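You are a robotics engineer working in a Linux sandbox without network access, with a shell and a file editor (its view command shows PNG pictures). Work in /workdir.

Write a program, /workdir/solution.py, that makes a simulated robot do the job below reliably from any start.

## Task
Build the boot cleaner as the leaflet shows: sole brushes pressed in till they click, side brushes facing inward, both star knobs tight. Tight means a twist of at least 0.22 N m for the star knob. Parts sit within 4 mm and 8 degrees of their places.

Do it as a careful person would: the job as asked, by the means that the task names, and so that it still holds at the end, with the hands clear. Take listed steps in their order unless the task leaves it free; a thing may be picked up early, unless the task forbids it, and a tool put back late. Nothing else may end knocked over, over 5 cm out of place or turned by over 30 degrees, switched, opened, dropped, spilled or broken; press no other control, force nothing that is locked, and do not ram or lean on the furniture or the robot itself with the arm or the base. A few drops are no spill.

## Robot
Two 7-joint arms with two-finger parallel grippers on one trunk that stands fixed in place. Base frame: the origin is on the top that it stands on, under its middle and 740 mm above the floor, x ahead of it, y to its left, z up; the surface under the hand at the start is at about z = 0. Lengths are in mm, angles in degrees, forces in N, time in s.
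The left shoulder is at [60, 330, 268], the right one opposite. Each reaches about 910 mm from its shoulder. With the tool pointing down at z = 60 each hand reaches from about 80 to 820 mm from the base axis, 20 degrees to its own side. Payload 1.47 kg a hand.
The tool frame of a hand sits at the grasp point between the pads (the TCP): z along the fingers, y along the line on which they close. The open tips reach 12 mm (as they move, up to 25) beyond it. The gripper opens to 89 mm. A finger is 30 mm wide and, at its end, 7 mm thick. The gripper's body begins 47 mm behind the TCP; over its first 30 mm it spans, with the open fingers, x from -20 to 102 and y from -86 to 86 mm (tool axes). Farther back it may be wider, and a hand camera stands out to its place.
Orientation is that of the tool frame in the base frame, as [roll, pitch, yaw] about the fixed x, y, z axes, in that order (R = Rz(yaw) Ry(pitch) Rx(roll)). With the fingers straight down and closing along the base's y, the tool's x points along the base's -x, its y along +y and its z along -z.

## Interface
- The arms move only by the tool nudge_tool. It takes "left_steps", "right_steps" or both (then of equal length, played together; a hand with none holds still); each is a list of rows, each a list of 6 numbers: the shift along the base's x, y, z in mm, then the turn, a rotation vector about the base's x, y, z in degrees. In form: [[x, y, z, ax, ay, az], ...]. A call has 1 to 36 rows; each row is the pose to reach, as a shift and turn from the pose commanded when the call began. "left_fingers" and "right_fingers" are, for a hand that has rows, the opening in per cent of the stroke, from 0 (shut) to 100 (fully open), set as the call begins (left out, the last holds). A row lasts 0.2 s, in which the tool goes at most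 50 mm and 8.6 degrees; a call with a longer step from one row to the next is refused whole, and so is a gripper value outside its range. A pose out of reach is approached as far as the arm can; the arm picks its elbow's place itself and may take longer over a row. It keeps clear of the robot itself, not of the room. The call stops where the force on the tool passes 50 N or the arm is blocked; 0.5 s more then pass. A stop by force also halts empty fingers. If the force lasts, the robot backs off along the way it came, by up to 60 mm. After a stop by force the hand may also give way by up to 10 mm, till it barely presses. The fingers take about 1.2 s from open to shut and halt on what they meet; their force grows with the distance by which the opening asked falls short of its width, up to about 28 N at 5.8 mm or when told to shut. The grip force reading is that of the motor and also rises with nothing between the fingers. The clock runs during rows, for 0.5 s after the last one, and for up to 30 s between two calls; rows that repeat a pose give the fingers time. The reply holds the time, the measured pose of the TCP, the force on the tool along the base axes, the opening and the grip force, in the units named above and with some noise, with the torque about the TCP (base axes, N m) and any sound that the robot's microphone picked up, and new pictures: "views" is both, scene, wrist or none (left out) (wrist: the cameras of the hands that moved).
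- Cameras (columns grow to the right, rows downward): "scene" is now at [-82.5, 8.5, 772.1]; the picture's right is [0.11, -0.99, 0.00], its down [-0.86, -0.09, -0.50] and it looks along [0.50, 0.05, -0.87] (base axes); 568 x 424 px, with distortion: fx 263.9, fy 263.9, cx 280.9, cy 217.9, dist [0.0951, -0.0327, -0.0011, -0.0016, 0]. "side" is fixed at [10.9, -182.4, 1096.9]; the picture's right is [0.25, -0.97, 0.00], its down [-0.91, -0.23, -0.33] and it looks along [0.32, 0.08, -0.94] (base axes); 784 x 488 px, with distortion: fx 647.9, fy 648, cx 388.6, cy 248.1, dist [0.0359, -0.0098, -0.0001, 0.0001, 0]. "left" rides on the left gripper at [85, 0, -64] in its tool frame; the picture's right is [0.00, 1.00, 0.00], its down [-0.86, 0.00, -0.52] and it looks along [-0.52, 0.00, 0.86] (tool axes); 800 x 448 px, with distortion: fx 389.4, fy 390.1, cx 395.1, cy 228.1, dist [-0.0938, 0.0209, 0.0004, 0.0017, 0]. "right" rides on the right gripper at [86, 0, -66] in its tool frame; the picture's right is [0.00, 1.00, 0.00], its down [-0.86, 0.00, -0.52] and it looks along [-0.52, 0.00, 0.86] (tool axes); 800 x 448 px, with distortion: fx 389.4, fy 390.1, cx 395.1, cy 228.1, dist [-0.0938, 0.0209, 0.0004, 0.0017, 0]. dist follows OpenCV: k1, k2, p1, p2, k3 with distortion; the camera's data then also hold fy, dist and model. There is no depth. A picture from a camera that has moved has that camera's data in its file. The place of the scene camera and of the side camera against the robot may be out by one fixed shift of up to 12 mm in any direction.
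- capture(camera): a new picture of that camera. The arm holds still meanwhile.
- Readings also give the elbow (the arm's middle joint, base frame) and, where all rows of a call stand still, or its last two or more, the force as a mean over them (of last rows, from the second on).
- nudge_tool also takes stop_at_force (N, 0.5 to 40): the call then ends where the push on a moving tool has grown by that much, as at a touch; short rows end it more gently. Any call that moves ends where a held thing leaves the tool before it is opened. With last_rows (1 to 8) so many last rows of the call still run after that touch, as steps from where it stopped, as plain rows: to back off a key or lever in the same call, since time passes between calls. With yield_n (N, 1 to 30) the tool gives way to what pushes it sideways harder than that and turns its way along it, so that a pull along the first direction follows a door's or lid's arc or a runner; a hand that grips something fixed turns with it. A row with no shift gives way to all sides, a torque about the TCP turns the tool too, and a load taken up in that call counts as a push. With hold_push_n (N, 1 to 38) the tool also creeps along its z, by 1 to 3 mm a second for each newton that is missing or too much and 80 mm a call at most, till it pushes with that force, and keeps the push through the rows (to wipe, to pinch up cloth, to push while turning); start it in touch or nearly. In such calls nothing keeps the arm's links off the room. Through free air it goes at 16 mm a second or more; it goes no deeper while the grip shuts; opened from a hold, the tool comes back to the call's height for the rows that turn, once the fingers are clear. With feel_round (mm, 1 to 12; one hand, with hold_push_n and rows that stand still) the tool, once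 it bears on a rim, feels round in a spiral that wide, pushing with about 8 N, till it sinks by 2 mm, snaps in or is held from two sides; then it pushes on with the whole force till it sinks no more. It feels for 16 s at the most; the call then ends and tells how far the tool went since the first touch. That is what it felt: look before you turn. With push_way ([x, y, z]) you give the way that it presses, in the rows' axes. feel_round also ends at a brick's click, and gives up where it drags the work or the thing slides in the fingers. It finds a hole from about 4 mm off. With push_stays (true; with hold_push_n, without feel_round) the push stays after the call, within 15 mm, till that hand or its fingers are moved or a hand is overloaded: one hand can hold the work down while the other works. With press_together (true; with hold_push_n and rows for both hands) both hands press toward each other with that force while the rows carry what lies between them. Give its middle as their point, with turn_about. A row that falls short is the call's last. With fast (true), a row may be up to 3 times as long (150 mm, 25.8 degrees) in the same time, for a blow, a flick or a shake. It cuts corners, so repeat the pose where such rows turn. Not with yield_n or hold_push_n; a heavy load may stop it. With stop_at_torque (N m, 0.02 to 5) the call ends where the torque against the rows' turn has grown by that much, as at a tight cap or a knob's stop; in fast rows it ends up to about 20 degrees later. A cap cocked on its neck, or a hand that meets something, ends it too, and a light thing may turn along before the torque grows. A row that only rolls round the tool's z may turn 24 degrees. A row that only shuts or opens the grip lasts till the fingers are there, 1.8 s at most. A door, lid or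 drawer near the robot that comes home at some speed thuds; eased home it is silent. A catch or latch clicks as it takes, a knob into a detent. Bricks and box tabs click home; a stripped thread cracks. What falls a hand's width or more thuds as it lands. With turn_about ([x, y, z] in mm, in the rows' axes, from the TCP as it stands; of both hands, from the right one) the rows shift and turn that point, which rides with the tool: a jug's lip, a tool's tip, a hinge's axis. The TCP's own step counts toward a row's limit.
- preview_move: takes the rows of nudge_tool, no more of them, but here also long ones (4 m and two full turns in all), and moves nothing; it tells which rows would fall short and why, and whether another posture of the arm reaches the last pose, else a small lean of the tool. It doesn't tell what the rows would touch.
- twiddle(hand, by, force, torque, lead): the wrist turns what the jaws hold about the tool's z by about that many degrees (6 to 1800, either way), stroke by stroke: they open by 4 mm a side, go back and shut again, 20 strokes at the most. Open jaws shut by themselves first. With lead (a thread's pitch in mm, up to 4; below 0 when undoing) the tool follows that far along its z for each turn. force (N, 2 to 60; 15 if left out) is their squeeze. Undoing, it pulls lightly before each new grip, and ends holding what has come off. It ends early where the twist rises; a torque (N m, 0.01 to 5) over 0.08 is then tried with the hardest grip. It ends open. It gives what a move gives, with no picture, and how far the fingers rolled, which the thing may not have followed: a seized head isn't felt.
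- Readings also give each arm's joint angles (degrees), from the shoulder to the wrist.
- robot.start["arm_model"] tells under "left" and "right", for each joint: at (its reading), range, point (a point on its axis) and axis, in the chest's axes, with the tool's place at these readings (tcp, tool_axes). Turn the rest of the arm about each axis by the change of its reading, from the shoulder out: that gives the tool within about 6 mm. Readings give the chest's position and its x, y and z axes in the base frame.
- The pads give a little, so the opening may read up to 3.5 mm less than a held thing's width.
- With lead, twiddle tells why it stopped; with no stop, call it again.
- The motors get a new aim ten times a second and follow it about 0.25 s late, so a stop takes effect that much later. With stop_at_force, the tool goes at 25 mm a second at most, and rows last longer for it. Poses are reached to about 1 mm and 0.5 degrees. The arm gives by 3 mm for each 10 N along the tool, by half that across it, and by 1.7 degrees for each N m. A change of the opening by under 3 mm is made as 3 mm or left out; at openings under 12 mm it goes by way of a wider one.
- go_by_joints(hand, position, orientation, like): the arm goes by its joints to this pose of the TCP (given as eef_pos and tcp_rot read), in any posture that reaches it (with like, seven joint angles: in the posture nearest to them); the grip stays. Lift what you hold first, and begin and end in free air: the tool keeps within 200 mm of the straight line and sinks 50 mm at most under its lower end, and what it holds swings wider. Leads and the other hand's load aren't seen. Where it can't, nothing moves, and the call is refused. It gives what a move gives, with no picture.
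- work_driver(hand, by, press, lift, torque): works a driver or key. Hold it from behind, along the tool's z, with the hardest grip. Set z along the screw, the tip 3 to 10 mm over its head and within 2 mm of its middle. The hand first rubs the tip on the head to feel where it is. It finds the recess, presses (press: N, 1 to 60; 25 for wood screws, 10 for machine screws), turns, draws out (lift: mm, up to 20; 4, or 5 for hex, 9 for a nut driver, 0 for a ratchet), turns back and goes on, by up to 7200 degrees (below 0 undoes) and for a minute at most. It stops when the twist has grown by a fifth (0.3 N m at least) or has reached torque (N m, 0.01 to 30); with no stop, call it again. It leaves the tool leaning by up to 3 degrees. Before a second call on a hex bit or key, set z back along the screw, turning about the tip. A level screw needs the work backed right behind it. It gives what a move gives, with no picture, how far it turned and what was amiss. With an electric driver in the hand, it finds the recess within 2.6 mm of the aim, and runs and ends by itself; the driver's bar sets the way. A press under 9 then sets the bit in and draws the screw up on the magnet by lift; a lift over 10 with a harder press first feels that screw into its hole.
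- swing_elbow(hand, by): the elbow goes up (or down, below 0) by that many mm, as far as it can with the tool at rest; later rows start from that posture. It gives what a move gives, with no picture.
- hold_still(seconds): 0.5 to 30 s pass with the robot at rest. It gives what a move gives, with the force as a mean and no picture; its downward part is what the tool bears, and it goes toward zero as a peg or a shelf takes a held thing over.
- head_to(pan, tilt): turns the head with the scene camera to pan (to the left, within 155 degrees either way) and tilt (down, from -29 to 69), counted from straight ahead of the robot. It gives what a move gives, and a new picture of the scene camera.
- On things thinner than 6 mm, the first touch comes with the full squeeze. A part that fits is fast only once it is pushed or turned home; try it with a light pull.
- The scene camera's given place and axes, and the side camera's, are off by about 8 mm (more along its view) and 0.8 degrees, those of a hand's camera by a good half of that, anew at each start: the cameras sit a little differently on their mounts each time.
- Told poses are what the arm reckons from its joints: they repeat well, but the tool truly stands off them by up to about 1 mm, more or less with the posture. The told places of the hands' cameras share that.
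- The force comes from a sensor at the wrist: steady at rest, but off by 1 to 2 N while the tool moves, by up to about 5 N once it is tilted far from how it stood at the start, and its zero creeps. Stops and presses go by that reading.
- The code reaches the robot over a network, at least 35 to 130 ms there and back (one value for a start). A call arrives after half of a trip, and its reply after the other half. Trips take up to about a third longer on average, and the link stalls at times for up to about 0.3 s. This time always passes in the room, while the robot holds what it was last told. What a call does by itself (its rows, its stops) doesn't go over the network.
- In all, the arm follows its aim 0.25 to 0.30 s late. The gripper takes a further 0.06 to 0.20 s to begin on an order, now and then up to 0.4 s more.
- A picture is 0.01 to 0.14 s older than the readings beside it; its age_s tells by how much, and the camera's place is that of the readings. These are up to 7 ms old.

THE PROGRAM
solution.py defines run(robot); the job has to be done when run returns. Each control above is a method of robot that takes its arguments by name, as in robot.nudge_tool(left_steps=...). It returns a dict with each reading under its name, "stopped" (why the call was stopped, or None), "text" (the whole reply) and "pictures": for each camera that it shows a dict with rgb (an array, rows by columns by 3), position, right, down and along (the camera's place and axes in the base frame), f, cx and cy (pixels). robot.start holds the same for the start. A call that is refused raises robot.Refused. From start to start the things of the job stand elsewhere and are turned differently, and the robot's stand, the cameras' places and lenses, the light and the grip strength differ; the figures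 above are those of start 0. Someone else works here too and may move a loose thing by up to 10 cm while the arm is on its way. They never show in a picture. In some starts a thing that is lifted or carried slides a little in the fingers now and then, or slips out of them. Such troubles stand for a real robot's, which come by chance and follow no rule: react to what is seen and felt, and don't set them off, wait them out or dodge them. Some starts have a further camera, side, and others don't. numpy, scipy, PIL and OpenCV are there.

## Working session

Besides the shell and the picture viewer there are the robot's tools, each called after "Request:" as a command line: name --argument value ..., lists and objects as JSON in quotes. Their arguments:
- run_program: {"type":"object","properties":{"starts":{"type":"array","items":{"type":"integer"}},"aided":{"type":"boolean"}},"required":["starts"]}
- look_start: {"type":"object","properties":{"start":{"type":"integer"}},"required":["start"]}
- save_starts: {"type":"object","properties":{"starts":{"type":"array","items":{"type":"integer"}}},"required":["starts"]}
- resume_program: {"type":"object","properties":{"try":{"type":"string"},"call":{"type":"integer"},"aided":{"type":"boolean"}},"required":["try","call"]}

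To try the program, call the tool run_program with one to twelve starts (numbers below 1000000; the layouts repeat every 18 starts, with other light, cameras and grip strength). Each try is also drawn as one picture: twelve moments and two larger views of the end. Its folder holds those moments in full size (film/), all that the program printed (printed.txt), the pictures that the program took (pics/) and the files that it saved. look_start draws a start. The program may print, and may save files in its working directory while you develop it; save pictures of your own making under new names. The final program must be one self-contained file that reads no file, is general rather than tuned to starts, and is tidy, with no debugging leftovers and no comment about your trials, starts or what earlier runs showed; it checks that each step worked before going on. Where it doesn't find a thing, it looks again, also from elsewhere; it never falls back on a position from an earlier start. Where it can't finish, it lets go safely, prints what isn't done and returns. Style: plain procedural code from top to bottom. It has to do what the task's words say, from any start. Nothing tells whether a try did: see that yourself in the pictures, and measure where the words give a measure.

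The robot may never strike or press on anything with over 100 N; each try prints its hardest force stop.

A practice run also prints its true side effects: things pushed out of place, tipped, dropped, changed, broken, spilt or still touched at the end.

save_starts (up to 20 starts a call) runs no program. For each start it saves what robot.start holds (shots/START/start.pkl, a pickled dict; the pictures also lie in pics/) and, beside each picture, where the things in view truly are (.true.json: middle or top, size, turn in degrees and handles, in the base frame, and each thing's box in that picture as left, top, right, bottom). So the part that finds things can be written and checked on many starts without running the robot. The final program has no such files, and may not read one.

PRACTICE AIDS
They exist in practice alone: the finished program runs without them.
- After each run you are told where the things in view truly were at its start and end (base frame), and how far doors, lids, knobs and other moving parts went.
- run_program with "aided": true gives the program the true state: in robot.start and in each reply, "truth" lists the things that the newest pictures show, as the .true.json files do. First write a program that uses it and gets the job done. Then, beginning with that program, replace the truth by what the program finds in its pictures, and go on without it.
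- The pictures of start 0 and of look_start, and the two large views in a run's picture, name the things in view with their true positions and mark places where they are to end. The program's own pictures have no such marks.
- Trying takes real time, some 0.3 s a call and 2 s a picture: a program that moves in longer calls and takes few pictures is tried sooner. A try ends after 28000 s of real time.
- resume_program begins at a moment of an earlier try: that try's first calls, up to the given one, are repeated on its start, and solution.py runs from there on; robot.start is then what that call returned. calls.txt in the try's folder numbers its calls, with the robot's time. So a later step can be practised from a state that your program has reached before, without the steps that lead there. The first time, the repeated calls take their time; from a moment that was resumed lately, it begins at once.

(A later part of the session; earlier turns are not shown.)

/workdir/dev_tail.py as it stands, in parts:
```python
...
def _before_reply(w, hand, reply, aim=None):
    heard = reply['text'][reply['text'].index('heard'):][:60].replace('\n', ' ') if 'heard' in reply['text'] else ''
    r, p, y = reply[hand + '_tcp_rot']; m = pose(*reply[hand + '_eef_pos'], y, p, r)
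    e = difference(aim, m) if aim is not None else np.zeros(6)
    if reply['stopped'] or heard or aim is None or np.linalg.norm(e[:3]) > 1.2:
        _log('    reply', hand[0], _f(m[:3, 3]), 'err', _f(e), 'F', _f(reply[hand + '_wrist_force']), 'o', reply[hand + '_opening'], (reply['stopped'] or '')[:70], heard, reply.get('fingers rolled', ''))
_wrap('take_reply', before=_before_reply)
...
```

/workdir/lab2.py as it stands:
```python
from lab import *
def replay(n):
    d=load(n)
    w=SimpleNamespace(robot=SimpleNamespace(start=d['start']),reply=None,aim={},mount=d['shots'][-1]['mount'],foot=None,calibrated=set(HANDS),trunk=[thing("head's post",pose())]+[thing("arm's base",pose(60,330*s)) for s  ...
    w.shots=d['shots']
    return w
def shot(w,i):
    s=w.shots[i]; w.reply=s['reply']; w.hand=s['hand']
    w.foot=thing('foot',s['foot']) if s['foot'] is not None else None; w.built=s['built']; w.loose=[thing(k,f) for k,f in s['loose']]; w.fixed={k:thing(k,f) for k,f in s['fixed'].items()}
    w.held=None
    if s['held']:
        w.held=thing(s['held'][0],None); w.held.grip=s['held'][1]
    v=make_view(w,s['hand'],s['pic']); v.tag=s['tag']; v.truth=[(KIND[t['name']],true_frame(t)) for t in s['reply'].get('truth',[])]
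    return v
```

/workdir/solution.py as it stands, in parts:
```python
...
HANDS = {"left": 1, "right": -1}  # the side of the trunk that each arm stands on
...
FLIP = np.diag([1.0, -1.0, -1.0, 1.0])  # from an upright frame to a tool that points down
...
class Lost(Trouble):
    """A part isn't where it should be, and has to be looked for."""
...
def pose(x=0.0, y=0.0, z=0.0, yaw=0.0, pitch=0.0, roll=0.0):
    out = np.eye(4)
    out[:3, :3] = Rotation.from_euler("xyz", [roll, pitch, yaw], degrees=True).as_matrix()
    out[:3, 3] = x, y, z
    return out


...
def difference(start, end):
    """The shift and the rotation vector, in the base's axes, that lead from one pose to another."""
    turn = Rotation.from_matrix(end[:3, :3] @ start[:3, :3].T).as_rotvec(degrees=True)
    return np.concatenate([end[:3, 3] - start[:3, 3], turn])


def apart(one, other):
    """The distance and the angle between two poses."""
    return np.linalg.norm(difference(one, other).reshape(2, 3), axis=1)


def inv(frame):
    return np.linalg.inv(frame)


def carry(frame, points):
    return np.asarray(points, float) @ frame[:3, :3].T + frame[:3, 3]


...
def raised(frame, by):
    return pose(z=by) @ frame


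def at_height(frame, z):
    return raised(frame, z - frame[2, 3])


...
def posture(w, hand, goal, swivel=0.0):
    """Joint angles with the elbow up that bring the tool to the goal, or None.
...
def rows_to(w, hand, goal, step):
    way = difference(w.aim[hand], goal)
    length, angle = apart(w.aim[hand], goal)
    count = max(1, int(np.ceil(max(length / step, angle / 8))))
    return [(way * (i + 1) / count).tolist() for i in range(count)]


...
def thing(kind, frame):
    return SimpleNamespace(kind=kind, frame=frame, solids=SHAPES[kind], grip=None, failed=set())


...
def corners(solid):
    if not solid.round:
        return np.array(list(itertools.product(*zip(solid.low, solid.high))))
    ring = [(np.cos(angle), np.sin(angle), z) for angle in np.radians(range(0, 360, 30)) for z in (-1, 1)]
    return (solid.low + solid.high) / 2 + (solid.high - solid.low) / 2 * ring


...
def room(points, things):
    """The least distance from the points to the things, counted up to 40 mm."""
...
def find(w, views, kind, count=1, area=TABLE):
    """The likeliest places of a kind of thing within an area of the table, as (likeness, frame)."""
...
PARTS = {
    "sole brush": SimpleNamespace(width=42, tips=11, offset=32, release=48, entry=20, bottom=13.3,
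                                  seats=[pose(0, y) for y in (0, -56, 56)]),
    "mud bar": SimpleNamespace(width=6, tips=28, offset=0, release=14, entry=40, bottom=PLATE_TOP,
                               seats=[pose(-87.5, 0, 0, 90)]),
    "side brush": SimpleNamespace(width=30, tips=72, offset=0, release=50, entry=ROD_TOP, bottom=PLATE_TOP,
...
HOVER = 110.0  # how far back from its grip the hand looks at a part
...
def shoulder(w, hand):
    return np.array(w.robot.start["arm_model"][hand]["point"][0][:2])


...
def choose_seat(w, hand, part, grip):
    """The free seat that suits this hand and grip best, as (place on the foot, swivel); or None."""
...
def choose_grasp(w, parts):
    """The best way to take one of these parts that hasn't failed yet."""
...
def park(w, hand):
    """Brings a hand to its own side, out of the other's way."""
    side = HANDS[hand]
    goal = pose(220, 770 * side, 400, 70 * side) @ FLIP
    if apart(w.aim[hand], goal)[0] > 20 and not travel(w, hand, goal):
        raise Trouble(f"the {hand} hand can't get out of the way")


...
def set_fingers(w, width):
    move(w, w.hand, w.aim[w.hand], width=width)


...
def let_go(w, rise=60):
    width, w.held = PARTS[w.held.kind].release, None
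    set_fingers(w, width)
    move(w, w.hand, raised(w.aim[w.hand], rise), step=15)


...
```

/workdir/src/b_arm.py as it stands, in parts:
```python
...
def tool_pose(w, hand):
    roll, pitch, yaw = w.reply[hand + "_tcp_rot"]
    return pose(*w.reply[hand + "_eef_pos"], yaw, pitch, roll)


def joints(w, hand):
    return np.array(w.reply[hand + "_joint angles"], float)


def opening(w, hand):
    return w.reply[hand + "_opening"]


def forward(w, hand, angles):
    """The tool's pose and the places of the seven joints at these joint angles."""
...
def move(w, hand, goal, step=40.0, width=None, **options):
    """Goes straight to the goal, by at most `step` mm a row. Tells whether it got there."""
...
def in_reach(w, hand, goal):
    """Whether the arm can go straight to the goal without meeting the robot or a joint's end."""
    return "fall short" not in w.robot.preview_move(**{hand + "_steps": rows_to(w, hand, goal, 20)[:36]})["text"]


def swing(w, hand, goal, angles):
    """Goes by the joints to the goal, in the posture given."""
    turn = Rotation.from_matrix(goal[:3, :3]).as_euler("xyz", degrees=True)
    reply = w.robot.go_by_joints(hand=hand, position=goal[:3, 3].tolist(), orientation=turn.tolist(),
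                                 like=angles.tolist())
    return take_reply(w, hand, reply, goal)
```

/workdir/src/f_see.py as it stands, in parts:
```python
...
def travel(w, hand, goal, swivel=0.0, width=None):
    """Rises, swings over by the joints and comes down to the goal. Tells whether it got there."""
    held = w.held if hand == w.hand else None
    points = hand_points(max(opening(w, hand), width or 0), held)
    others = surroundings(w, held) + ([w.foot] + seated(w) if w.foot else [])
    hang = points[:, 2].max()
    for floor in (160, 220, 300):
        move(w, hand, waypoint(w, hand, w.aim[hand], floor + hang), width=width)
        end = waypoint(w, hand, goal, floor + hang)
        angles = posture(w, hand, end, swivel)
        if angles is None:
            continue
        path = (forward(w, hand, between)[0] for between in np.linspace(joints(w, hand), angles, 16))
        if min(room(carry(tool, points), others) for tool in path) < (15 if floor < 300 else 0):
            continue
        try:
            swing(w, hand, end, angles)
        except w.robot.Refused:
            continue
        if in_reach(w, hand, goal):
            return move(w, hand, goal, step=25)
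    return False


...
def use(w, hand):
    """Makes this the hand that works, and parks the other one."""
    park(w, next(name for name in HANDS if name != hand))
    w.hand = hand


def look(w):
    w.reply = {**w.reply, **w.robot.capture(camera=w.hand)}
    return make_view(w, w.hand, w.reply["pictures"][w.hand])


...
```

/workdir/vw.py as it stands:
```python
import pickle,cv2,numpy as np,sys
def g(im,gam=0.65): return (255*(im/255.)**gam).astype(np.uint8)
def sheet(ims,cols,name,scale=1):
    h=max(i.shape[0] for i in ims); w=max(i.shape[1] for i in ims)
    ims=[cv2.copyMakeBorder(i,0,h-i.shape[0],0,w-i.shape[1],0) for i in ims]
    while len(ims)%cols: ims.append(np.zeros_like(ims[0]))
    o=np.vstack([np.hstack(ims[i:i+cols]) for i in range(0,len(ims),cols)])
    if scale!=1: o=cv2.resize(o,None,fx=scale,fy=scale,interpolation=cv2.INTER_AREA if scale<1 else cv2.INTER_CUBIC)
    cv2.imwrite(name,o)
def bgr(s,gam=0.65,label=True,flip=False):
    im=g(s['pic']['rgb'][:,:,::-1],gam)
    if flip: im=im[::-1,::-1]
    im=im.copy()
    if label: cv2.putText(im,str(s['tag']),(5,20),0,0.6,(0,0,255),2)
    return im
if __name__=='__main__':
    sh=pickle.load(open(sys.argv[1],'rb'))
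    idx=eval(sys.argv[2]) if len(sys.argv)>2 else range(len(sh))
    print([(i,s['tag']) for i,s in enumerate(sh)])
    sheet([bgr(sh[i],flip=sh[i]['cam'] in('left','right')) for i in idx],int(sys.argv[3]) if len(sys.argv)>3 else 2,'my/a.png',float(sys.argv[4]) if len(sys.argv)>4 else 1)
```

```bash
cd /workdir; python3 - <<'E'
p='src/f_see.py'; s=open(p).read()
old=s[s.index("        path = (forward(w, hand, between)"):s.index("        if in_reach(w, hand, goal):")]
new='''        path = (forward(w, hand, between)[0] for between in np.linspace(joints(w, hand), angles, 16))
        if min(room(carry(tool, points), others) for tool in path) < (15 if floor < 300 else 0):
            continue
        if not swing(w, hand, end, angles):
            continue
'''
s=s.replace(old,new); open(p,'w').write(s)
p='src/b_arm.py'; s=open(p).read()
s=s[:s.index("def swing(")]+'''def swing(w, hand, goal, angles):
    """Goes by the joints to the goal in the posture given, in stages if the wrist rolls over."""
    stages = np.linspace(joints(w, hand), angles, 4 if abs(joints(w, hand)[4] - angles[4]) > 90 else 2)
    for aim, like in zip([forward(w, hand, stage)[0] for stage in stages[1:-1]] + [goal], stages[1:]):
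        turn = Rotation.from_matrix(aim[:3, :3]).as_euler("xyz", degrees=True)
        try:
            reply = w.robot.go_by_joints(hand=hand, position=aim[:3, 3].tolist(), orientation=turn.tolist(),
                                         like=like.tolist())
        except w.robot.Refused:
            return False
        take_reply(w, hand, reply, aim)
    return True

'''
open(p,'w').write(s)
E
cat > exp_tail.py <<'E'

# ======== experiment
import time as _tm
KIND={'boot cleaner foot':'foot','side brush':'side brush','rain cover':'rain cover','mud bar':'mud bar','sole brush':'sole brush','star knob':'star knob','boot cleaner leaflet':'leaflet','slotted rest':'rest'}
def true_frame(t):
    k=KIND[t['name']]; x,y,_=t['centre']; z=t['foot_top_z'][0]
    if k=='foot': return pose(x,y,0,t['yaw']+90)@pose(6.5)
    if k in('mud bar','rest','star knob'): return pose(x,y,z,t['yaw'])
    if k=='leaflet': return pose(x,y,0,t['yaw']+90)
    T=pose(x,y,z,t['yaw']-90)
    return T@pose(0,-13) if k=='side brush' else T
LOG=open('log.txt','w'); SH=[]
def L(*a): LOG.write(' '.join(str(x) for x in a)+'\n'); LOG.flush()
def f(v): return '['+' '.join('%.0f'%x for x in np.ravel(v))+']'
def take_reply(w, hand, reply, aim=None):
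    w.reply = reply
    measured = tool_pose(w, hand)
    reached = aim is not None and not reply["stopped"] and np.all(apart(aim, measured) < [2.5, 1.5])
    w.aim[hand] = aim if reached else measured
    if w.held and hand == w.hand and (reply['stopped'] and 'left the' in reply['stopped'] or opening(w, hand) < PARTS[w.held.kind].width - 3.5):
        L('   LOST', w.held.kind, w.phase, 'dt %.1f'%(reply['clock']-w.t0), f(measured[:3,3]), 'o', opening(w,hand), reply['stopped'], reply['text'][reply['text'].find('heard'):][:40] if 'heard' in reply['text'] else '')
        raise Lost('x')
    return reached
def snap(w,tag):
    v=look(w); p=dict(v.picture); p['rgb']=cv2.imencode('.png',p['rgb'])[1]
    SH.append(dict(hand=v.hand,tag=tag,pic=p,reply={k:x for k,x in w.reply.items() if k not in('pictures','text')},mount=dict(w.mount),foot=w.foot.frame,built=[],held=w.held and (w.held.kind,w.held.grip),loose=[(p.kind,p.frame) for p in w.loose],fixed={k:t.frame for k,t in w.fixed.items()}))
    return w.reply['truth']
def near(truth,kind,at):
    ts=[t for t in truth if t['name']==kind]
    return min(ts,key=lambda t:np.linalg.norm(np.subtract(t['centre'],at))) if ts else None
def held_err(w,tag):
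    tr=snap(w,tag); F=tool_pose(w,w.hand)@w.held.grip; top=max(s.high[2] for s in w.held.solids)
    c=carry(F,[0,13*(w.held.kind=='side brush'),top/2]); zs=carry(F,np.vstack([corners(s) for s in w.held.solids]))[:,2]
    t=near(tr,w.held.kind,c)
    if t is None: return '?'
    e=F[:3,:3].T@(t['centre']-c); z=np.subtract(t['foot_top_z'],[zs.min(),zs.max()])
    return ('SLID#%d'%(len(SH)-1)+f(e)+f(z)) if max(abs(z).max(),abs(e).max())>2 else 'ok'
def run(robot):
    import pickle
    t00=_tm.time()
    w = SimpleNamespace(robot=robot, reply=robot.start, hand="left", held=None, clicked=False, foot=None,
                        loose=[], built=[], fixed={}, calibrated=set(), mount={hand: np.eye(4) for hand in HANDS})
    w.aim = {hand: tool_pose(w, hand) for hand in HANDS}
    w.trunk = [thing("head's post", pose())] + [thing("arm's base", pose(*shoulder(w, hand))) for hand in HANDS]
    PARTS['sole brush'].tips=2; PARTS['side brush'].tips=60; PARTS['mud bar'].tips=22; PARTS['rain cover'].tips=1.5; PARTS['star knob'].tips=3
    for hand in HANDS: move(w, hand, at_height(w.aim[hand], 400))
    for t in robot.start['truth']:
        k=KIND[t['name']]; o=thing(k,true_frame(t))
        if k=='foot': w.foot=o
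        elif k in PARTS: w.loose.append(o)
        else: w.fixed[k]=o
    if 'leaflet' not in w.fixed: w.fixed['leaflet']=thing('leaflet',pose(620,w.foot.frame[1,3]-330))
    try:
      for part in sorted(w.loose,key=lambda p:list(PARTS).index(p.kind)):
        try:
            w.held=None; w.phase='take'
            plan=choose_grasp(w,[part]); hand=plan.hand; back=pose(z=-HOVER)
            if plan.awkward: continue
            use(w,hand)
            if not travel(w,hand,part.frame@plan.grasp@back,plan.swivel,plan.width): L('no travel'); continue
            tool=part.frame@plan.grasp
            ok=move(w,hand,tool,step=5,stop_at_force=5)
            t=near(snap(w,'down'),part.kind,part.frame[:3,3]); T=true_frame(t)
            if not ok or np.linalg.norm(T[:2,3]-part.frame[:2,3])>4:
                L(part.kind,'MOVED',ok,f(T[:2,3]-part.frame[:2,3])); part.frame=T; move(w,hand,tool@back,step=20); continue
            set_fingers(w,0); part.grip=inv(tool_pose(w,hand))@part.frame; w.held=part; w.t0=w.reply['clock']; snap(w,'grip')
            out=[]
            w.phase='lift'; move(w,hand,raised(w.aim[hand],20),step=8); move(w,hand,tool@back,step=20); out.append(held_err(w,'up'))
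            seat=choose_seat(w,hand,part,part.grip)
            w.phase='carry'
            if seat: out.append(travel(w,hand,w.foot.frame@at_height(seat[0],160)@inv(part.grip),seat[1])); out.append(held_err(w,'over'))
            w.phase='back'; out.append(travel(w,hand,tool@back,plan.swivel)); out.append(held_err(w,'back'))
            L(part.kind,plan.swivel,*out)
            move(w,hand,raised(tool,20),step=10); move(w,hand,raised(tool,-2),step=2,stop_at_force=4); let_go(w,HOVER)
        except Lost:
            w.held=None; robot.hold_still(seconds=1.5); o=opening(w,hand)
            t=near(snap(w,'lost'),part.kind,tool_pose(w,hand)[:3,3]*[1,1,0]); L('   now',t and (t['centre'],t['foot_top_z'],t['yaw']),'o',opening(w,hand),'#',len(SH)-1)
            if t: part.frame=at_height(true_frame(t),0)
            if opening(w,hand)>3: break
        except Trouble as e: L(part.kind,'trouble',e)
    finally:
        pickle.dump(dict(start={k:v for k,v in robot.start.items() if k not in('pictures','truth','text')},shots=SH,truth=[]),open('data.pkl','wb'))
        print('real',round(_tm.time()-t00),'cpu',round(_tm.process_time()))
E
cat src/*.py exp_tail.py > solution.py; python3 -m py_compile solution.py
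```

```text
(no output)
```

Request:
run_program --starts '[19,20,22,23,26,27,28,29]' --aided true

```text
start 19: the program ran to its end; ended at 370 s after 258 calls; force stops 0; side effects: none; picture: runs/016_start19/film.png
truly, at the start (base frame, mm): boot cleaner foot middle [304.0, 2.0, 55.0], turned -79.0 degrees; side brush middle [562.0, 126.0, 43.0], turned -9.0 degrees; rain cover middle [238.0, -345.0, 8.0], turned 74.0 degrees; side brush middle [412.0, -277.0, 43.0], turned 154.0 degrees; rain cover middle [66.0, 157.0, 8.0], turned 21.0 degrees; mud bar middle [480.0, 88.0, 29.0], turned -98.0 degrees; sole brush middle [271.0, 217.0, 19.0], turned -83.0 degrees; sole brush middle [253.0, 290.0, 19.0], turned -90.0 degrees; sole brush middle [225.0, -202.0, 19.0], turned -105.0 degrees; star knob middle [386.0, 337.0, 12.0], turned 35.0 degrees; star knob middle [95.0, -61.0, 12.0], turned -18.0 degrees; boot cleaner leaflet middle [604.0, -292.0, 133.0], turned -94.0 degrees; slotted rest middle [480.0, 88.0, 9.0], turned -98.0 degrees
truly, at the end (base frame, mm): boot cleaner foot middle [304.0, 2.0, 55.0], turned -79.0 degrees; side brush middle [562.0, 126.0, 43.0], turned -9.0 degrees; rain cover middle [238.0, -345.0, 8.0], turned 74.0 degrees; side brush middle [412.0, -277.0, 43.0], turned 154.0 degrees; rain cover middle [67.0, 156.0, 8.0], turned 21.0 degrees; mud bar middle [481.0, 88.0, 29.0], turned -98.0 degrees; sole brush middle [272.0, 216.0, 19.0], turned -83.0 degrees; sole brush middle [253.0, 290.0, 19.0], turned -90.0 degrees; sole brush middle [225.0, -202.0, 19.0], turned -105.0 degrees; star knob middle [386.0, 337.0, 12.0], turned 35.0 degrees; star knob middle [93.0, -57.0, 12.0], turned -21.0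 degrees; slotted rest middle [480.0, 88.0, 9.0], turned -98.0 degrees
real 592 cpu 21

start 20: the program ran to its end; ended at 250 s after 170 calls; force stops 0; side effects: none; picture: runs/016_start20/film.png
truly, at the start (base frame, mm): boot cleaner foot middle [372.0, -20.0, 55.0], turned -92.0 degrees; side brush middle [516.0, 252.0, 43.0], turned -35.0 degrees; rain cover middle [264.0, -256.0, 8.0], turned 75.0 degrees; side brush middle [485.0, -288.0, 43.0], turned 5.0 degrees; rain cover middle [111.0, 144.0, 8.0], turned 65.0 degrees; mud bar middle [554.0, 5.0, 29.0], turned -104.0 degrees; sole brush middle [139.0, -20.0, 19.0], turned 40.0 degrees; sole brush middle [317.0, 281.0, 19.0], turned -14.0 degrees; sole brush middle [306.0, -461.0, 19.0], turned -138.0 degrees; star knob middle [394.0, 160.0, 12.0], turned -137.0 degrees; star knob middle [172.0, -129.0, 12.0], turned -92.0 degrees; slotted rest middle [554.0, 5.0, 9.0], turned -104.0 degrees; boot cleaner leaflet middle [660.0, -345.0, 133.0], turned -91.0 degrees
truly, at the end (base frame, mm): boot cleaner foot middle [372.0, -20.0, 55.0], turned -92.0 degrees; side brush middle [516.0, 252.0, 43.0], turned -35.0 degrees; rain cover middle [266.0, -266.0, 8.0], turned 82.0 degrees; side brush middle [485.0, -288.0, 43.0], turned 5.0 degrees; rain cover middle [110.0, 143.0, 8.0], turned 66.0 degrees; mud bar middle [554.0, 6.0, 29.0], turned -104.0 degrees; sole brush middle [139.0, -21.0, 19.0], turned 40.0 degrees; sole brush middle [318.0, 281.0, 19.0], turned -14.0 degrees; sole brush middle [306.0, -462.0, 19.0], turned -138.0 degrees; star knob middle [394.0, 160.0, 12.0], turned -137.0 degrees; star knob middle [172.0, -129.0, 12.0], turned -92.0 degrees
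real 385 cpu 13

start 22: the program ran to its end; ended at 71 s after 53 calls; force stops 0; side effects: none; picture: runs/016_start22/film.png
truly, at the start (base frame, mm): boot cleaner foot middle [370.0, 110.0, 55.0], turned -90.0 degrees; side brush middle [441.0, 377.0, 43.0], turned -136.0 degrees; rain cover middle [146.0, -165.0, 8.0], turned 104.0 degrees; side brush middle [398.0, -198.0, 43.0], turned -2.0 degrees; rain cover middle [148.0, 208.0, 8.0], turned -155.0 degrees; mud bar middle [514.0, 133.0, 29.0], turned -102.0 degrees; sole brush middle [209.0, 392.0, 19.0], turned 76.0 degrees; sole brush middle [258.0, 548.0, 19.0], turned -44.0 degrees; sole brush middle [227.0, -75.0, 19.0], turned -90.0 degrees; star knob middle [235.0, 186.0, 12.0], turned -74.0 degrees; star knob middle [165.0, 54.0, 12.0], turned -79.0 degrees; boot cleaner leaflet middle [596.0, -214.0, 133.0], turned -88.0 degrees; slotted rest middle [514.0, 133.0, 9.0], turned -102.0 degrees
truly, at the end (base frame, mm): boot cleaner foot middle [370.0, 110.0, 55.0], turned -90.0 degrees; side brush middle [441.0, 377.0, 43.0], turned -136.0 degrees; rain cover middle [146.0, -165.0, 8.0], turned 104.0 degrees; side brush middle [398.0, -198.0, 43.0], turned -2.0 degrees; rain cover middle [148.0, 208.0, 8.0], turned -155.0 degrees; mud bar middle [514.0, 133.0, 29.0], turned -102.0 degrees; sole brush middle [209.0, 393.0, 19.0], turned 76.0 degrees; sole brush middle [312.0, 512.0, 19.0], turned -55.0 degrees; sole brush middle [227.0, -75.0, 19.0], turned -90.0 degrees; star knob middle [235.0, 186.0, 12.0], turned -74.0 degrees; star knob middle [165.0, 54.0, 12.0], turned -79.0 degrees; slotted rest middle [514.0, 133.0, 9.0], turned -102.0 degrees
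real 111 cpu 4

start 23: the program ran to its end; ended at 31 s after 22 calls; force stops 0; side effects: none; picture: runs/016_start23/film.png
truly, at the start (base frame, mm): boot cleaner foot middle [328.0, 1.0, 55.0], turned -88.0 degrees; side brush middle [550.0, 182.0, 43.0], turned -168.0 degrees; rain cover middle [179.0, -321.0, 8.0], turned -16.0 degrees; side brush middle [383.0, -307.0, 43.0], turned -14.0 degrees; rain cover middle [120.0, 59.0, 8.0], turned 159.0 degrees; mud bar middle [463.0, 16.0, 29.0], turned -91.0 degrees; sole brush middle [104.0, 208.0, 19.0], turned -97.0 degrees; sole brush middle [314.0, 245.0, 19.0], turned -154.0 degrees; sole brush middle [248.0, -189.0, 19.0], turned -77.0 degrees; star knob middle [326.0, 370.0, 12.0], turned 61.0 degrees; star knob middle [167.0, -103.0, 12.0], turned -56.0 degrees; slotted rest middle [463.0, 16.0, 9.0], turned -91.0 degrees; boot cleaner leaflet middle [605.0, -281.0, 133.0], turned -89.0 degrees
truly, at the end (base frame, mm): boot cleaner foot middle [328.0, 1.0, 55.0], turned -88.0 degrees; side brush middle [550.0, 182.0, 43.0], turned -168.0 degrees; rain cover middle [179.0, -321.0, 8.0], turned -16.0 degrees; side brush middle [383.0, -307.0, 43.0], turned -14.0 degrees; rain cover middle [120.0, 59.0, 8.0], turned 159.0 degrees; mud bar middle [463.0, 16.0, 29.0], turned -91.0 degrees; sole brush middle [205.0, 215.0, 21.0], turned 82.0 degrees; sole brush middle [314.0, 245.0, 19.0], turned -154.0 degrees; sole brush middle [248.0, -189.0, 19.0], turned -77.0 degrees; star knob middle [326.0, 370.0, 12.0], turned 61.0 degrees; star knob middle [167.0, -103.0, 12.0], turned -56.0 degrees; slotted rest middle [463.0, 16.0, 9.0], turned -91.0 degrees
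real 45 cpu 3

start 26: the program ran to its end; ended at 362 s after 247 calls; force stops 0; side effects: none; picture: runs/016_start26/film.png
truly, at the start (base frame, mm): boot cleaner foot middle [373.0, 112.0, 55.0], turned -92.0 degrees; side brush middle [638.0, 299.0, 43.0], turned 15.0 degrees; rain cover middle [169.0, -24.0, 8.0], turned -11.0 degrees; side brush middle [435.0, -153.0, 43.0], turned -16.0 degrees; rain cover middle [204.0, 331.0, 8.0], turned 81.0 degrees; mud bar middle [535.0, 225.0, 29.0], turned -99.0 degrees; sole brush middle [184.0, 474.0, 19.0], turned 118.0 degrees; sole brush middle [422.0, 409.0, 19.0], turned -118.0 degrees; sole brush middle [297.0, -181.0, 19.0], turned -41.0 degrees; star knob middle [310.0, 483.0, 12.0], turned -171.0 degrees; star knob middle [194.0, 261.0, 12.0], turned 71.0 degrees; slotted rest middle [535.0, 225.0, 9.0], turned -99.0 degrees; boot cleaner leaflet middle [633.0, -181.0, 133.0], turned -96.0 degrees
truly, at the end (base frame, mm): boot cleaner foot middle [373.0, 112.0, 55.0], turned -92.0 degrees; side brush middle [638.0, 299.0, 43.0], turned 15.0 degrees; rain cover middle [169.0, -23.0, 8.0], turned -11.0 degrees; side brush middle [435.0, -153.0, 43.0], turned -16.0 degrees; rain cover middle [203.0, 331.0, 8.0], turned 81.0 degrees; mud bar middle [536.0, 226.0, 29.0], turned -99.0 degrees; sole brush middle [183.0, 474.0, 19.0], turned 118.0 degrees; sole brush middle [423.0, 409.0, 19.0], turned -118.0 degrees; sole brush middle [298.0, -181.0, 19.0], turned -41.0 degrees; star knob middle [305.0, 482.0, 12.0], turned -162.0 degrees; star knob middle [195.0, 261.0, 12.0], turned 71.0 degrees; slotted rest middle [535.0, 225.0, 9.0], turned -99.0 degrees
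real 591 cpu 30

start 27: the program ran to its end; ended at 306 s after 220 calls; force stops 0; side effects: none; picture: runs/016_start27/film.png
truly, at the start (base frame, mm): boot cleaner foot middle [347.0, -41.0, 55.0], turned -101.0 degrees; side brush middle [605.0, 135.0, 43.0], turned 114.0 degrees; rain cover middle [309.0, -279.0, 8.0], turned 23.0 degrees; side brush middle [474.0, -282.0, 43.0], turned -179.0 degrees; rain cover middle [136.0, -74.0, 8.0], turned 108.0 degrees; mud bar middle [511.0, -39.0, 29.0], turned -102.0 degrees; sole brush middle [286.0, 161.0, 19.0], turned -87.0 degrees; sole brush middle [278.0, 317.0, 19.0], turned 38.0 degrees; sole brush middle [415.0, -416.0, 19.0], turned -111.0 degrees; star knob middle [183.0, 38.0, 12.0], turned -173.0 degrees; star knob middle [107.0, -159.0, 12.0], turned -13.0 degrees; slotted rest middle [511.0, -39.0, 9.0], turned -102.0 degrees; boot cleaner leaflet middle [655.0, -371.0, 133.0], turned -91.0 degrees
truly, at the end (base frame, mm): boot cleaner foot middle [347.0, -41.0, 55.0], turned -101.0 degrees; side brush middle [605.0, 135.0, 43.0], turned 114.0 degrees; rain cover middle [309.0, -279.0, 8.0], turned 23.0 degrees; side brush middle [474.0, -282.0, 43.0], turned -179.0 degrees; rain cover middle [136.0, -75.0, 8.0], turned 108.0 degrees; mud bar middle [511.0, -38.0, 29.0], turned -102.0 degrees; sole brush middle [286.0, 161.0, 19.0], turned -87.0 degrees; sole brush middle [279.0, 317.0, 19.0], turned 38.0 degrees; sole brush middle [415.0, -416.0, 19.0], turned -111.0 degrees; star knob middle [183.0, 38.0, 12.0], turned -173.0 degrees; star knob middle [107.0, -159.0, 12.0], turned -13.0 degrees
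real 496 cpu 24

start 28: the program ran to its end; ended at 354 s after 249 calls; force stops 0; side effects: none; picture: runs/016_start28/film.png
truly, at the start (base frame, mm): boot cleaner foot middle [354.0, -18.0, 55.0], turned -90.0 degrees; side brush middle [602.0, 215.0, 43.0], turned 153.0 degrees; rain cover middle [311.0, -377.0, 8.0], turned -12.0 degrees; side brush middle [470.0, -255.0, 43.0], turned -170.0 degrees; rain cover middle [175.0, -190.0, 8.0], turned 117.0 degrees; mud bar middle [534.0, -19.0, 29.0], turned -93.0 degrees; sole brush middle [384.0, 236.0, 19.0], turned -94.0 degrees; sole brush middle [238.0, 318.0, 19.0], turned -149.0 degrees; sole brush middle [336.0, -249.0, 19.0], turned -95.0 degrees; star knob middle [171.0, 212.0, 12.0], turned -81.0 degrees; star knob middle [139.0, 26.0, 12.0], turned -101.0 degrees; slotted rest middle [534.0, -19.0, 9.0], turned -93.0 degrees; boot cleaner leaflet middle [644.0, -364.0, 133.0], turned -96.0 degrees
truly, at the end (base frame, mm): boot cleaner foot middle [354.0, -18.0, 55.0], turned -90.0 degrees; side brush middle [602.0, 215.0, 43.0], turned 153.0 degrees; rain cover middle [311.0, -377.0, 8.0], turned -12.0 degrees; side brush middle [470.0, -255.0, 43.0], turned -170.0 degrees; rain cover middle [174.0, -191.0, 8.0], turned 117.0 degrees; mud bar middle [535.0, -20.0, 29.0], turned -93.0 degrees; sole brush middle [384.0, 236.0, 19.0], turned -94.0 degrees; sole brush middle [239.0, 318.0, 19.0], turned -149.0 degrees; sole brush middle [336.0, -249.0, 19.0], turned -95.0 degrees; star knob middle [172.0, 212.0, 12.0], turned -81.0 degrees; star knob middle [139.0, 26.0, 12.0], turned -101.0 degrees; slotted rest middle [534.0, -19.0, 9.0], turned -93.0 degrees
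real 576 cpu 31

start 29: the program ran to its end; ended at 27 s after 18 calls; force stops 0; side effects: none; picture: runs/016_start29/film.png
truly, at the start (base frame, mm): boot cleaner foot middle [374.0, 92.0, 55.0], turned -92.0 degrees; side brush middle [645.0, 83.0, 43.0], turned 101.0 degrees; rain cover middle [284.0, -193.0, 8.0], turned 88.0 degrees; side brush middle [484.0, -155.0, 43.0], turned -168.0 degrees; rain cover middle [217.0, 68.0, 8.0], turned 14.0 degrees; mud bar middle [516.0, 52.0, 29.0], turned -87.0 degrees; sole brush middle [256.0, 273.0, 19.0], turned 91.0 degrees; sole brush middle [306.0, 486.0, 19.0], turned -31.0 degrees; sole brush middle [333.0, -367.0, 19.0], turned -91.0 degrees; star knob middle [278.0, 342.0, 12.0], turned -19.0 degrees; star knob middle [111.0, -16.0, 12.0], turned -34.0 degrees; slotted rest middle [516.0, 52.0, 9.0], turned -87.0 degrees; boot cleaner leaflet middle [658.0, -245.0, 133.0], turned -89.0 degrees
truly, at the end (base frame, mm): boot cleaner foot middle [374.0, 92.0, 55.0], turned -92.0 degrees; side brush middle [645.0, 83.0, 43.0], turned 101.0 degrees; rain cover middle [284.0, -193.0, 8.0], turned 88.0 degrees; side brush middle [484.0, -155.0, 43.0], turned -168.0 degrees; rain cover middle [217.0, 68.0, 8.0], turned 14.0 degrees; mud bar middle [516.0, 52.0, 29.0], turned -87.0 degrees; sole brush middle [254.0, 273.0, 19.0], turned 94.0 degrees; sole brush middle [306.0, 486.0, 19.0], turned -31.0 degrees; sole brush middle [333.0, -367.0, 19.0], turned -91.0 degrees; star knob middle [278.0, 342.0, 12.0], turned -19.0 degrees; star knob middle [111.0, -16.0, 12.0], turned -34.0 degrees; slotted rest middle [516.0, 52.0, 9.0], turned -87.0 degrees
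real 37 cpu 2
```

```bash
cd /workdir; for n in 19 20 22 23 26 27 28 29; do echo == $n; cut -c1-170 runs/016_start$n/log.txt; done
```

```text
== 19
sole brush 0 ok True SLID#3[0 0 -1][-3 0] True SLID#4[0 0 -1][-4 1]
sole brush 0 ok True ok True ok
sole brush 0 ok True ok True ok
mud bar 0 ok True ok True ok
side brush MOVED False [1 0]
side brush MOVED False [0 0]
rain cover 168 ok False ok True ok
rain cover 168 ok False ok True ok
star knob 0 ok True ok True ok
star knob 0 SLID#39[-4 3 -6][-9 -5] True SLID#40[-4 3 -7][-9 -5] True SLID#41[-5 3 -7][-10 -5]
== 20
sole brush 0 ok True ok True ok
sole brush 0 SLID#7[1 0 -1][-4 1] True SLID#8[1 0 -2][-4 1] True SLID#9[1 0 -2][-3 1]
sole brush 0 ok True ok True ok
mud bar 0 ok True ok True ok
side brush MOVED False [0 0]
side brush MOVED False [0 0]
   LOST rain cover carry dt 3.9 [264 -256 142] o 0.0 stopped in row 1 (right hand): the held thing left the tool; the commanded pose is now the measured one 
   now ([266.0, -266.0, 8.0], [0.0, 15.0], 82.0) o 0.0 # 25
   LOST rain cover lift dt 1.5 [111 144 46] o 14.8 stopped in row 3 (left hand): the held thing left the tool; the commanded pose is now the measured one 
   now ([110.0, 143.0, 8.0], [0.0, 15.0], 66.0) o 14.8 # 28
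== 22
sole brush -168 ok False SLID#3[1 1 0][1 5] True ok
   LOST sole brush carry dt 5.7 [367 493 189] o 9.6 stopped (left hand): the held thing left the tool; the commanded pose is now the measured one heard: thud
stopped (left hand): the hel
   now ([312.0, 512.0, 19.0], [0.0, 38.0], -55.0) o 9.6 # 8
== 23
   LOST sole brush carry dt 4.5 [163 158 185] o 25.2 stopped in row 2 (left hand): the held thing left the tool; the commanded pose is now the measured one 
   now ([205.0, 215.0, 21.0], [-3.0, 44.0], 82.0) o 25.2 # 3
== 26
sole brush -168 ok False SLID#3[-0 1 0][0 4] True ok
sole brush 0 ok True ok True ok
sole brush 0 ok True ok True ok
mud bar 0 ok True ok True ok
side brush MOVED False [0 0]
side brush MOVED False [0 0]
rain cover 0 ok True SLID#25[-0 -0 -5][-4 -5] True SLID#26[-0 -0 -5][-4 -4]
rain cover -168 SLID#29[-1 -1 -2][-43 40] False SLID#30[-1 0 -2][-13 9] True SLID#31[-1 -0 -1][-42 39]
star knob 0 ok True ok True ok
star knob -168 ok False SLID#40[-0 -1 0][-12 8] True ok
== 27
sole brush 0 ok True ok True ok
sole brush 0 ok True ok True ok
sole brush -168 ok False SLID#13[0 -0 -0][0 3] True ok
mud bar 0 ok True ok True ok
side brush MOVED False [0 0]
side brush MOVED False [0 0]
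rain cover 0 ok True ok True ok
rain cover 0 ok True ok True ok
star knob 0 ok True ok True ok
no travel
== 28
sole brush 0 ok True ok True ok
sole brush -168 ok False SLID#8[1 -1 0][-0 4] True ok
sole brush 0 ok True ok True ok
mud bar 0 ok True ok True ok
side brush MOVED False [0 0]
side brush MOVED False [-1 0]
rain cover 0 ok True ok True ok
rain cover 168 ok False ok True ok
star knob -168 ok False SLID#35[1 1 -0][-10 6] True ok
star knob 0 ok True ok True ok
== 29
   LOST sole brush lift dt 2.9 [288 274 136] o 28.1 stopped in row 5 (left hand): the held thing left the tool; the commanded pose is now the measured one 
   now ([254.0, 273.0, 19.0], [0.0, 38.0], 94.0) o 28.1 # 2
```

```bash
cd /workdir; cat > t12.py <<'E'
from lab2 import *
for n in ('22','26','28'):
    w=replay(n)
    for i,s in enumerate(w.shots):
        r=s['reply']; h=s['hand']
        if s['held'] and s['tag'] in('up','over') and (abs(r[h+'_joint angles'][4])>25 or s['held'][0] in('mud bar','star knob')): print(n,i,s['tag'],s['held'][0],h,r[h+'_eef_pos'],r[h+'_tcp_rot'],r[h+'_joint angles'],r[h+'_wrist_force'][2])
E
python3 t12.py; sed -n 10,34p runs/016_start22/calls.txt | tr '\n' ';'
```

```text
22 2 up sole brush left [240.2, 383.9, 136.2] [-179.9, -0.1, -14.2] [-74.9, -27.8, 43.2, 152.9, -155.6, -50.7, 114.6] -1.3
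22 3 over sole brush left [515.8, 277.8, 325.4] [-161.6, -49.5, -28.3] [-52.0, -27.6, 36.2, 132.6, -116.2, -31.8, 103.5] -4.6
26 2 up sole brush left [212.3, 488.9, 136.2] [179.8, -0.1, 28.0] [-121.3, -27.8, 58.1, 147.5, -149.7, -52.2, 121.8] -1.1
26 3 over sole brush left [518.0, 450.1, 326.3] [-165.1, -52.6, -0.5] [-75.2, -27.4, 38.7, 133.3, -110.5, -29.1, 103.7] -2.1
26 17 up mud bar left [535.3, 225.2, 163.1] [179.9, -0.1, -99.1] [12.2, 7.4, 0.2, 119.2, 0.1, 53.5, -86.7] -1.1
26 18 over mud bar left [292.4, 114.1, 207.9] [179.8, -0.1, -92.3] [42.4, -29.1, 0.3, 147.6, 0.4, 61.6, -49.8] -1.0
26 29 up rain cover left [203.4, 331.0, 135.8] [180.0, -0.1, -9.1] [-39.8, -32.5, 25.7, 160.1, -162.5, -51.0, 142.0] -1.1
26 30 over rain cover left [483.6, 219.2, 325.3] [-174.1, -50.5, -18.9] [-43.0, -31.7, 34.5, 134.2, -119.7, -34.1, 118.7] -1.6
26 34 up star knob left [310.2, 482.8, 137.3] [-179.9, 0.1, 8.9] [-29.9, -28.0, -1.6, 159.2, -1.1, 48.8, -21.6] -0.3
26 35 over star knob left [383.2, 219.6, 187.3] [-179.8, 0.3, 58.0] [17.4, -22.1, 1.3, 145.6, 0.8, 56.7, 76.1] 0.0
26 39 up star knob left [193.9, 261.1, 137.9] [-179.9, -0.1, -48.9] [-9.8, -30.4, 25.0, 158.6, -163.9, -50.4, 132.8] 0.3
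26 40 over star knob left [414.5, 76.2, 327.3] [166.8, -48.8, -16.2] [-19.9, -30.1, 32.6, 133.1, -122.2, -34.6, 135.6] -1.3
28 7 up sole brush left [254.7, 290.2, 136.1] [180.0, 0.0, -59.2] [-48.3, -25.3, 45.9, 150.7, -156.5, -50.0, 99.9] -0.8
28 8 over sole brush left [480.4, 89.7, 326.1] [-154.6, -49.1, -61.7] [-25.0, -21.1, 34.9, 130.3, -114.5, -26.9, 93.8] -0.8
28 17 up mud bar left [534.0, -18.7, 163.3] [179.9, 0.0, -93.1] [34.1, 25.9, 2.7, 93.1, -1.3, 61.0, -56.0] -1.3
28 18 over mud bar left [273.3, -17.6, 206.8] [179.9, -0.1, -90.1] [57.3, -10.4, 1.0, 131.8, 0.4, 58.5, -32.0] -1.1
28 29 up rain cover right [174.7, -190.1, 135.6] [180.0, -0.2, 27.1] [108.9, -29.6, -42.1, 154.4, 154.7, -51.2, -119.8] -1.5
28 30 over rain cover right [409.8, -55.1, 325.6] [-144.2, -40.5, -6.0] [95.8, -31.2, -35.0, 134.5, 117.5, -32.5, -87.5] -1.5
28 34 up star knob left [170.8, 211.6, 137.9] [-179.9, 0.0, -51.0] [-7.2, -33.0, 36.9, 157.4, -155.7, -52.6, 138.6] -0.3
28 35 over star knob left [343.2, -23.3, 327.8] [162.9, -49.9, -26.5] [-7.9, -29.7, 36.3, 133.2, -116.5, -32.8, 134.1] 0.9
28 39 up star knob left [139.2, 26.5, 137.2] [-180.0, 0.0, -41.1] [72.8, -23.2, 2.6, 155.6, 1.4, 47.7, 33.3] -0.2
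28 40 over star knob left [361.2, 90.5, 187.5] [-179.9, -0.1, 30.0] [37.7, -13.4, 0.8, 138.0, 0.1, 55.4, 68.5] 0.2
10 18.0 s go_by_joints;11 18.1 s preview_move;12 19.1 s nudge_tool;13 24.2 s nudge_tool;14 24.2 s capture;15 26.3 s nudge_tool;16 26.4 s capture;17 27.6 s nudge_tool;18 29.3 s nudge_tool;19 29.4 s capture;20 30.5 s nudge_tool;21 32.4 s go_by_joints;22 33.4 s nudge_tool;23 34.5 s nudge_tool;24 34.8 s capture;25 35.7 s nudge_tool;26 37.6 s go_by_joints;27 37.6 s preview_move;28 38.9 s nudge_tool;29 39.0 s capture;30 41.5 s nudge_tool;31 43.6 s nudge_tool;32 44.6 s nudge_tool;33 46.9 s nudge_tool;34 48.8 s nudge_tool;
```

```bash
cd /workdir; cat > exp2_tail.py <<'E'

# ======== experiment
def f(v): return '['+' '.join('%.0f'%x for x in np.ravel(v))+']'
def run(robot):
    w = SimpleNamespace(robot=robot, reply=robot.start, hand="left", held=None, clicked=False, foot=None,
                        loose=[], built=[], fixed={}, calibrated=set(), mount={hand: np.eye(4) for hand in HANDS})
    w.aim = {hand: tool_pose(w, hand) for hand in HANDS}
    w.trunk = [thing("head's post", pose())] + [thing("arm's base", pose(*shoulder(w, hand))) for hand in HANDS]
    for hand in HANDS: move(w, hand, at_height(w.aim[hand], 400))
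    def go(hand,T,like):
        turn = Rotation.from_matrix(T[:3, :3]).as_euler("xyz", degrees=True)
        try: take_reply(w,hand,robot.go_by_joints(hand=hand, position=T[:3, 3].tolist(), orientation=turn.tolist(), like=list(like)),T); print('  go',hand,f(like),'->',f(joints(w,hand))); return True
        except robot.Refused as e: print('  refused',hand,f(like),str(e)[:300]); return False
    park(w,'right')
    T=pose(240,384,253,-14)@FLIP
    q=posture(w,'left',T,-168); go('left',T,q)
    G=pose(400,100,253,0)@FLIP; q2=posture(w,'left',G,0)
    for st in np.linspace(joints(w,'left'),q2,4)[1:]: go('left',forward(w,'left',st)[0],st)
    park(w,'left')
    for name,ta,tb,off,z in (('V',45,45,45,200),('flat',90,90,45,220)):
        P=pose(380,0,z)
        A=P@pose(off/2,roll=-ta)@FLIP@pose(z=-19); B=P@pose(-off/2,roll=tb)@pose(yaw=180)@FLIP@pose(z=-(30 if name=='V' else 19))
        print(name,'zA',A[:3,2].round(2),'zB',B[:3,2].round(2))
        back=pose(z=-90)
        for hand,T in (('left',A),('right',B)):
            best=None
            for sw in (0,30,-30,60,-60,90,-90):
                q=posture(w,hand,T@back,sw); print('   ',hand,sw,None if q is None else f(q))
                if q is not None and (best is None or abs(q[2])<abs(best[2])): best=q
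            if best is None: continue
            go(hand,raised(T@back,80),best); move(w,hand,T@back,width=45 if hand=='left' else 34)
        for hand,T in (('left',A),('right',B)):
            print(robot.preview_move(**{hand+'_steps':rows_to(w,hand,T,10)})['text'][:260])
            r=move(w,hand,T,step=10); print(hand,r,f(difference(T,tool_pose(w,hand))),w.reply['stopped'],f(joints(w,hand)))
        robot.capture(camera='scene'); robot.capture(camera='right')
        for hand,T in (('left',A),('right',B)): move(w,hand,raised(T@back,30))
        for hand in HANDS: move(w,hand,raised(w.aim[hand],100))
E
cat src/*.py exp2_tail.py > solution.py; python3 -m py_compile solution.py
```

```text
(no output)
```

Request:
run_program --starts '[22]' --aided true

```text
start 22: the program ran to its end; ended at 62 s after 42 calls; force stops 0; side effects: none; picture: runs/017_start22/film.png
truly, at the start (base frame, mm): boot cleaner foot middle [370.0, 110.0, 55.0], turned -90.0 degrees; side brush middle [441.0, 377.0, 43.0], turned -136.0 degrees; rain cover middle [146.0, -165.0, 8.0], turned 104.0 degrees; side brush middle [398.0, -198.0, 43.0], turned -2.0 degrees; rain cover middle [148.0, 208.0, 8.0], turned -155.0 degrees; mud bar middle [514.0, 133.0, 29.0], turned -102.0 degrees; sole brush middle [209.0, 392.0, 19.0], turned 76.0 degrees; sole brush middle [258.0, 548.0, 19.0], turned -44.0 degrees; sole brush middle [227.0, -75.0, 19.0], turned -90.0 degrees; star knob middle [235.0, 186.0, 12.0], turned -74.0 degrees; star knob middle [165.0, 54.0, 12.0], turned -79.0 degrees; boot cleaner leaflet middle [596.0, -214.0, 133.0], turned -88.0 degrees; slotted rest middle [514.0, 133.0, 9.0], turned -102.0 degrees
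truly, at the end (base frame, mm): boot cleaner foot middle [370.0, 110.0, 55.0], turned -90.0 degrees; side brush middle [441.0, 377.0, 43.0], turned -136.0 degrees; rain cover middle [146.0, -165.0, 8.0], turned 104.0 degrees; side brush middle [398.0, -198.0, 43.0], turned -2.0 degrees; rain cover middle [148.0, 208.0, 8.0], turned -155.0 degrees; mud bar middle [514.0, 133.0, 29.0], turned -102.0 degrees; sole brush middle [209.0, 392.0, 19.0], turned 76.0 degrees; sole brush middle [258.0, 548.0, 19.0], turned -44.0 degrees; sole brush middle [227.0, -75.0, 19.0], turned -90.0 degrees; star knob middle [235.0, 186.0, 12.0], turned -74.0 degrees; star knob middle [165.0, 54.0, 12.0], turned -79.0 degrees; slotted rest middle [514.0, 133.0, 9.0], turned -102.0 degrees; boot cleaner leaflet middle [596.0, -214.0, 133.0], turned -88.0 degrees
  go left [-53 -30 23 138 -168 -70 129] -> [-54 -30 24 138 -168 -70 128]
  go left [-25 -24 16 134 -112 -25 97] -> [-24 -24 15 134 -113 -24 98]
  go left [5 -18 8 130 -56 21 66] -> [5 -18 8 130 -56 21 66]
  go left [34 -12 0 126 0 66 34] -> [31 -12 3 126 1 66 34]
V zA [ 0.   -0.71 -0.71] zB [ 0.    0.71 -0.71]
    left 0 [87 -46 -60 144 0 38 28]
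    left 30 None
    left -30 [98 -64 -67 143 -30 43 51]
    left 60 [-8 -22 23 139 60 65 -15]
    left -60 [112 -93 -66 139 -60 65 72]
    left 90 [-72 -66 58 136 90 117 -26]
    left -90 None
  go left [-8 -22 23 139 60 65 -15] -> [-8 -26 19 130 55 74 -6]
    right 0 [78 -52 -50 151 0 40 -148]
    right 30 [56 -38 -31 150 30 45 -171]
    right -30 [92 -68 -60 150 -30 45 -125]
    right 60 [-4 -33 19 146 60 69 167]
    right -60 [109 -98 -61 146 -60 68 -103]
    right 90 None
    right -90 None
  go right [-4 -33 19 146 60 69 167] -> [-8 -36 17 136 56 79 175]
every row is in reach
left True [-0 -0 -0 -0 -0 -0] None [-1 -11 30 140 68 48 -18]
every row is in reach
right True [-1 0 -0 -0 0 0] None [-2 -23 32 147 71 53 163]
flat zA [ 0. -1. -0.] zB [ 0.  1. -0.]
    left 0 [88 -90 -98 154 0 27 -8]
    left 30 None
    left -30 None
    left 60 [93 -49 -93 149 60 49 -51]
    left -60 None
    left 90 [57 12 -62 147 90 102 -63]
    left -90 None
  go left [57 12 -62 147 90 102 -63] -> [30 -10 -33 147 84 88 -49]
    right 0 [81 -88 -99 163 0 26 171]
    right 30 None
    right -30 None
    right 60 None
    right -60 None
    right 90 [89 14 -96 155 90 105 115]
    right -90 None
  go right [89 14 -96 155 90 105 115] -> [106 39 -119 156 100 127 132]
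every row is in reach
left True [-0 -0 -0 -0 -0 0] None [36 7 -25 146 102 87 -62]
every row is in reach
right True [-0 0 0 0 -0 0] None [105 29 -92 156 115 109 123]
```

```bash
cd /workdir; ls runs/017_start22/pics; python3 - <<'E'
import cv2,glob
from vw import sheet
fs=sorted(glob.glob('runs/017_start22/pics/*.png'))
fs=[f for f in fs if '000_' not in f][-4:]
sheet([cv2.imread(f) for f in fs],2,'my/a.png',0.8)
E
```

```text
000_left.json
000_left.png
000_right.json
000_right.png
000_scene.json
000_scene.png
000_side.json
000_side.png
029_scene.json
029_scene.png
030_right.json
030_right.png
046_scene.json
046_scene.png
047_right.json
047_right.png
```

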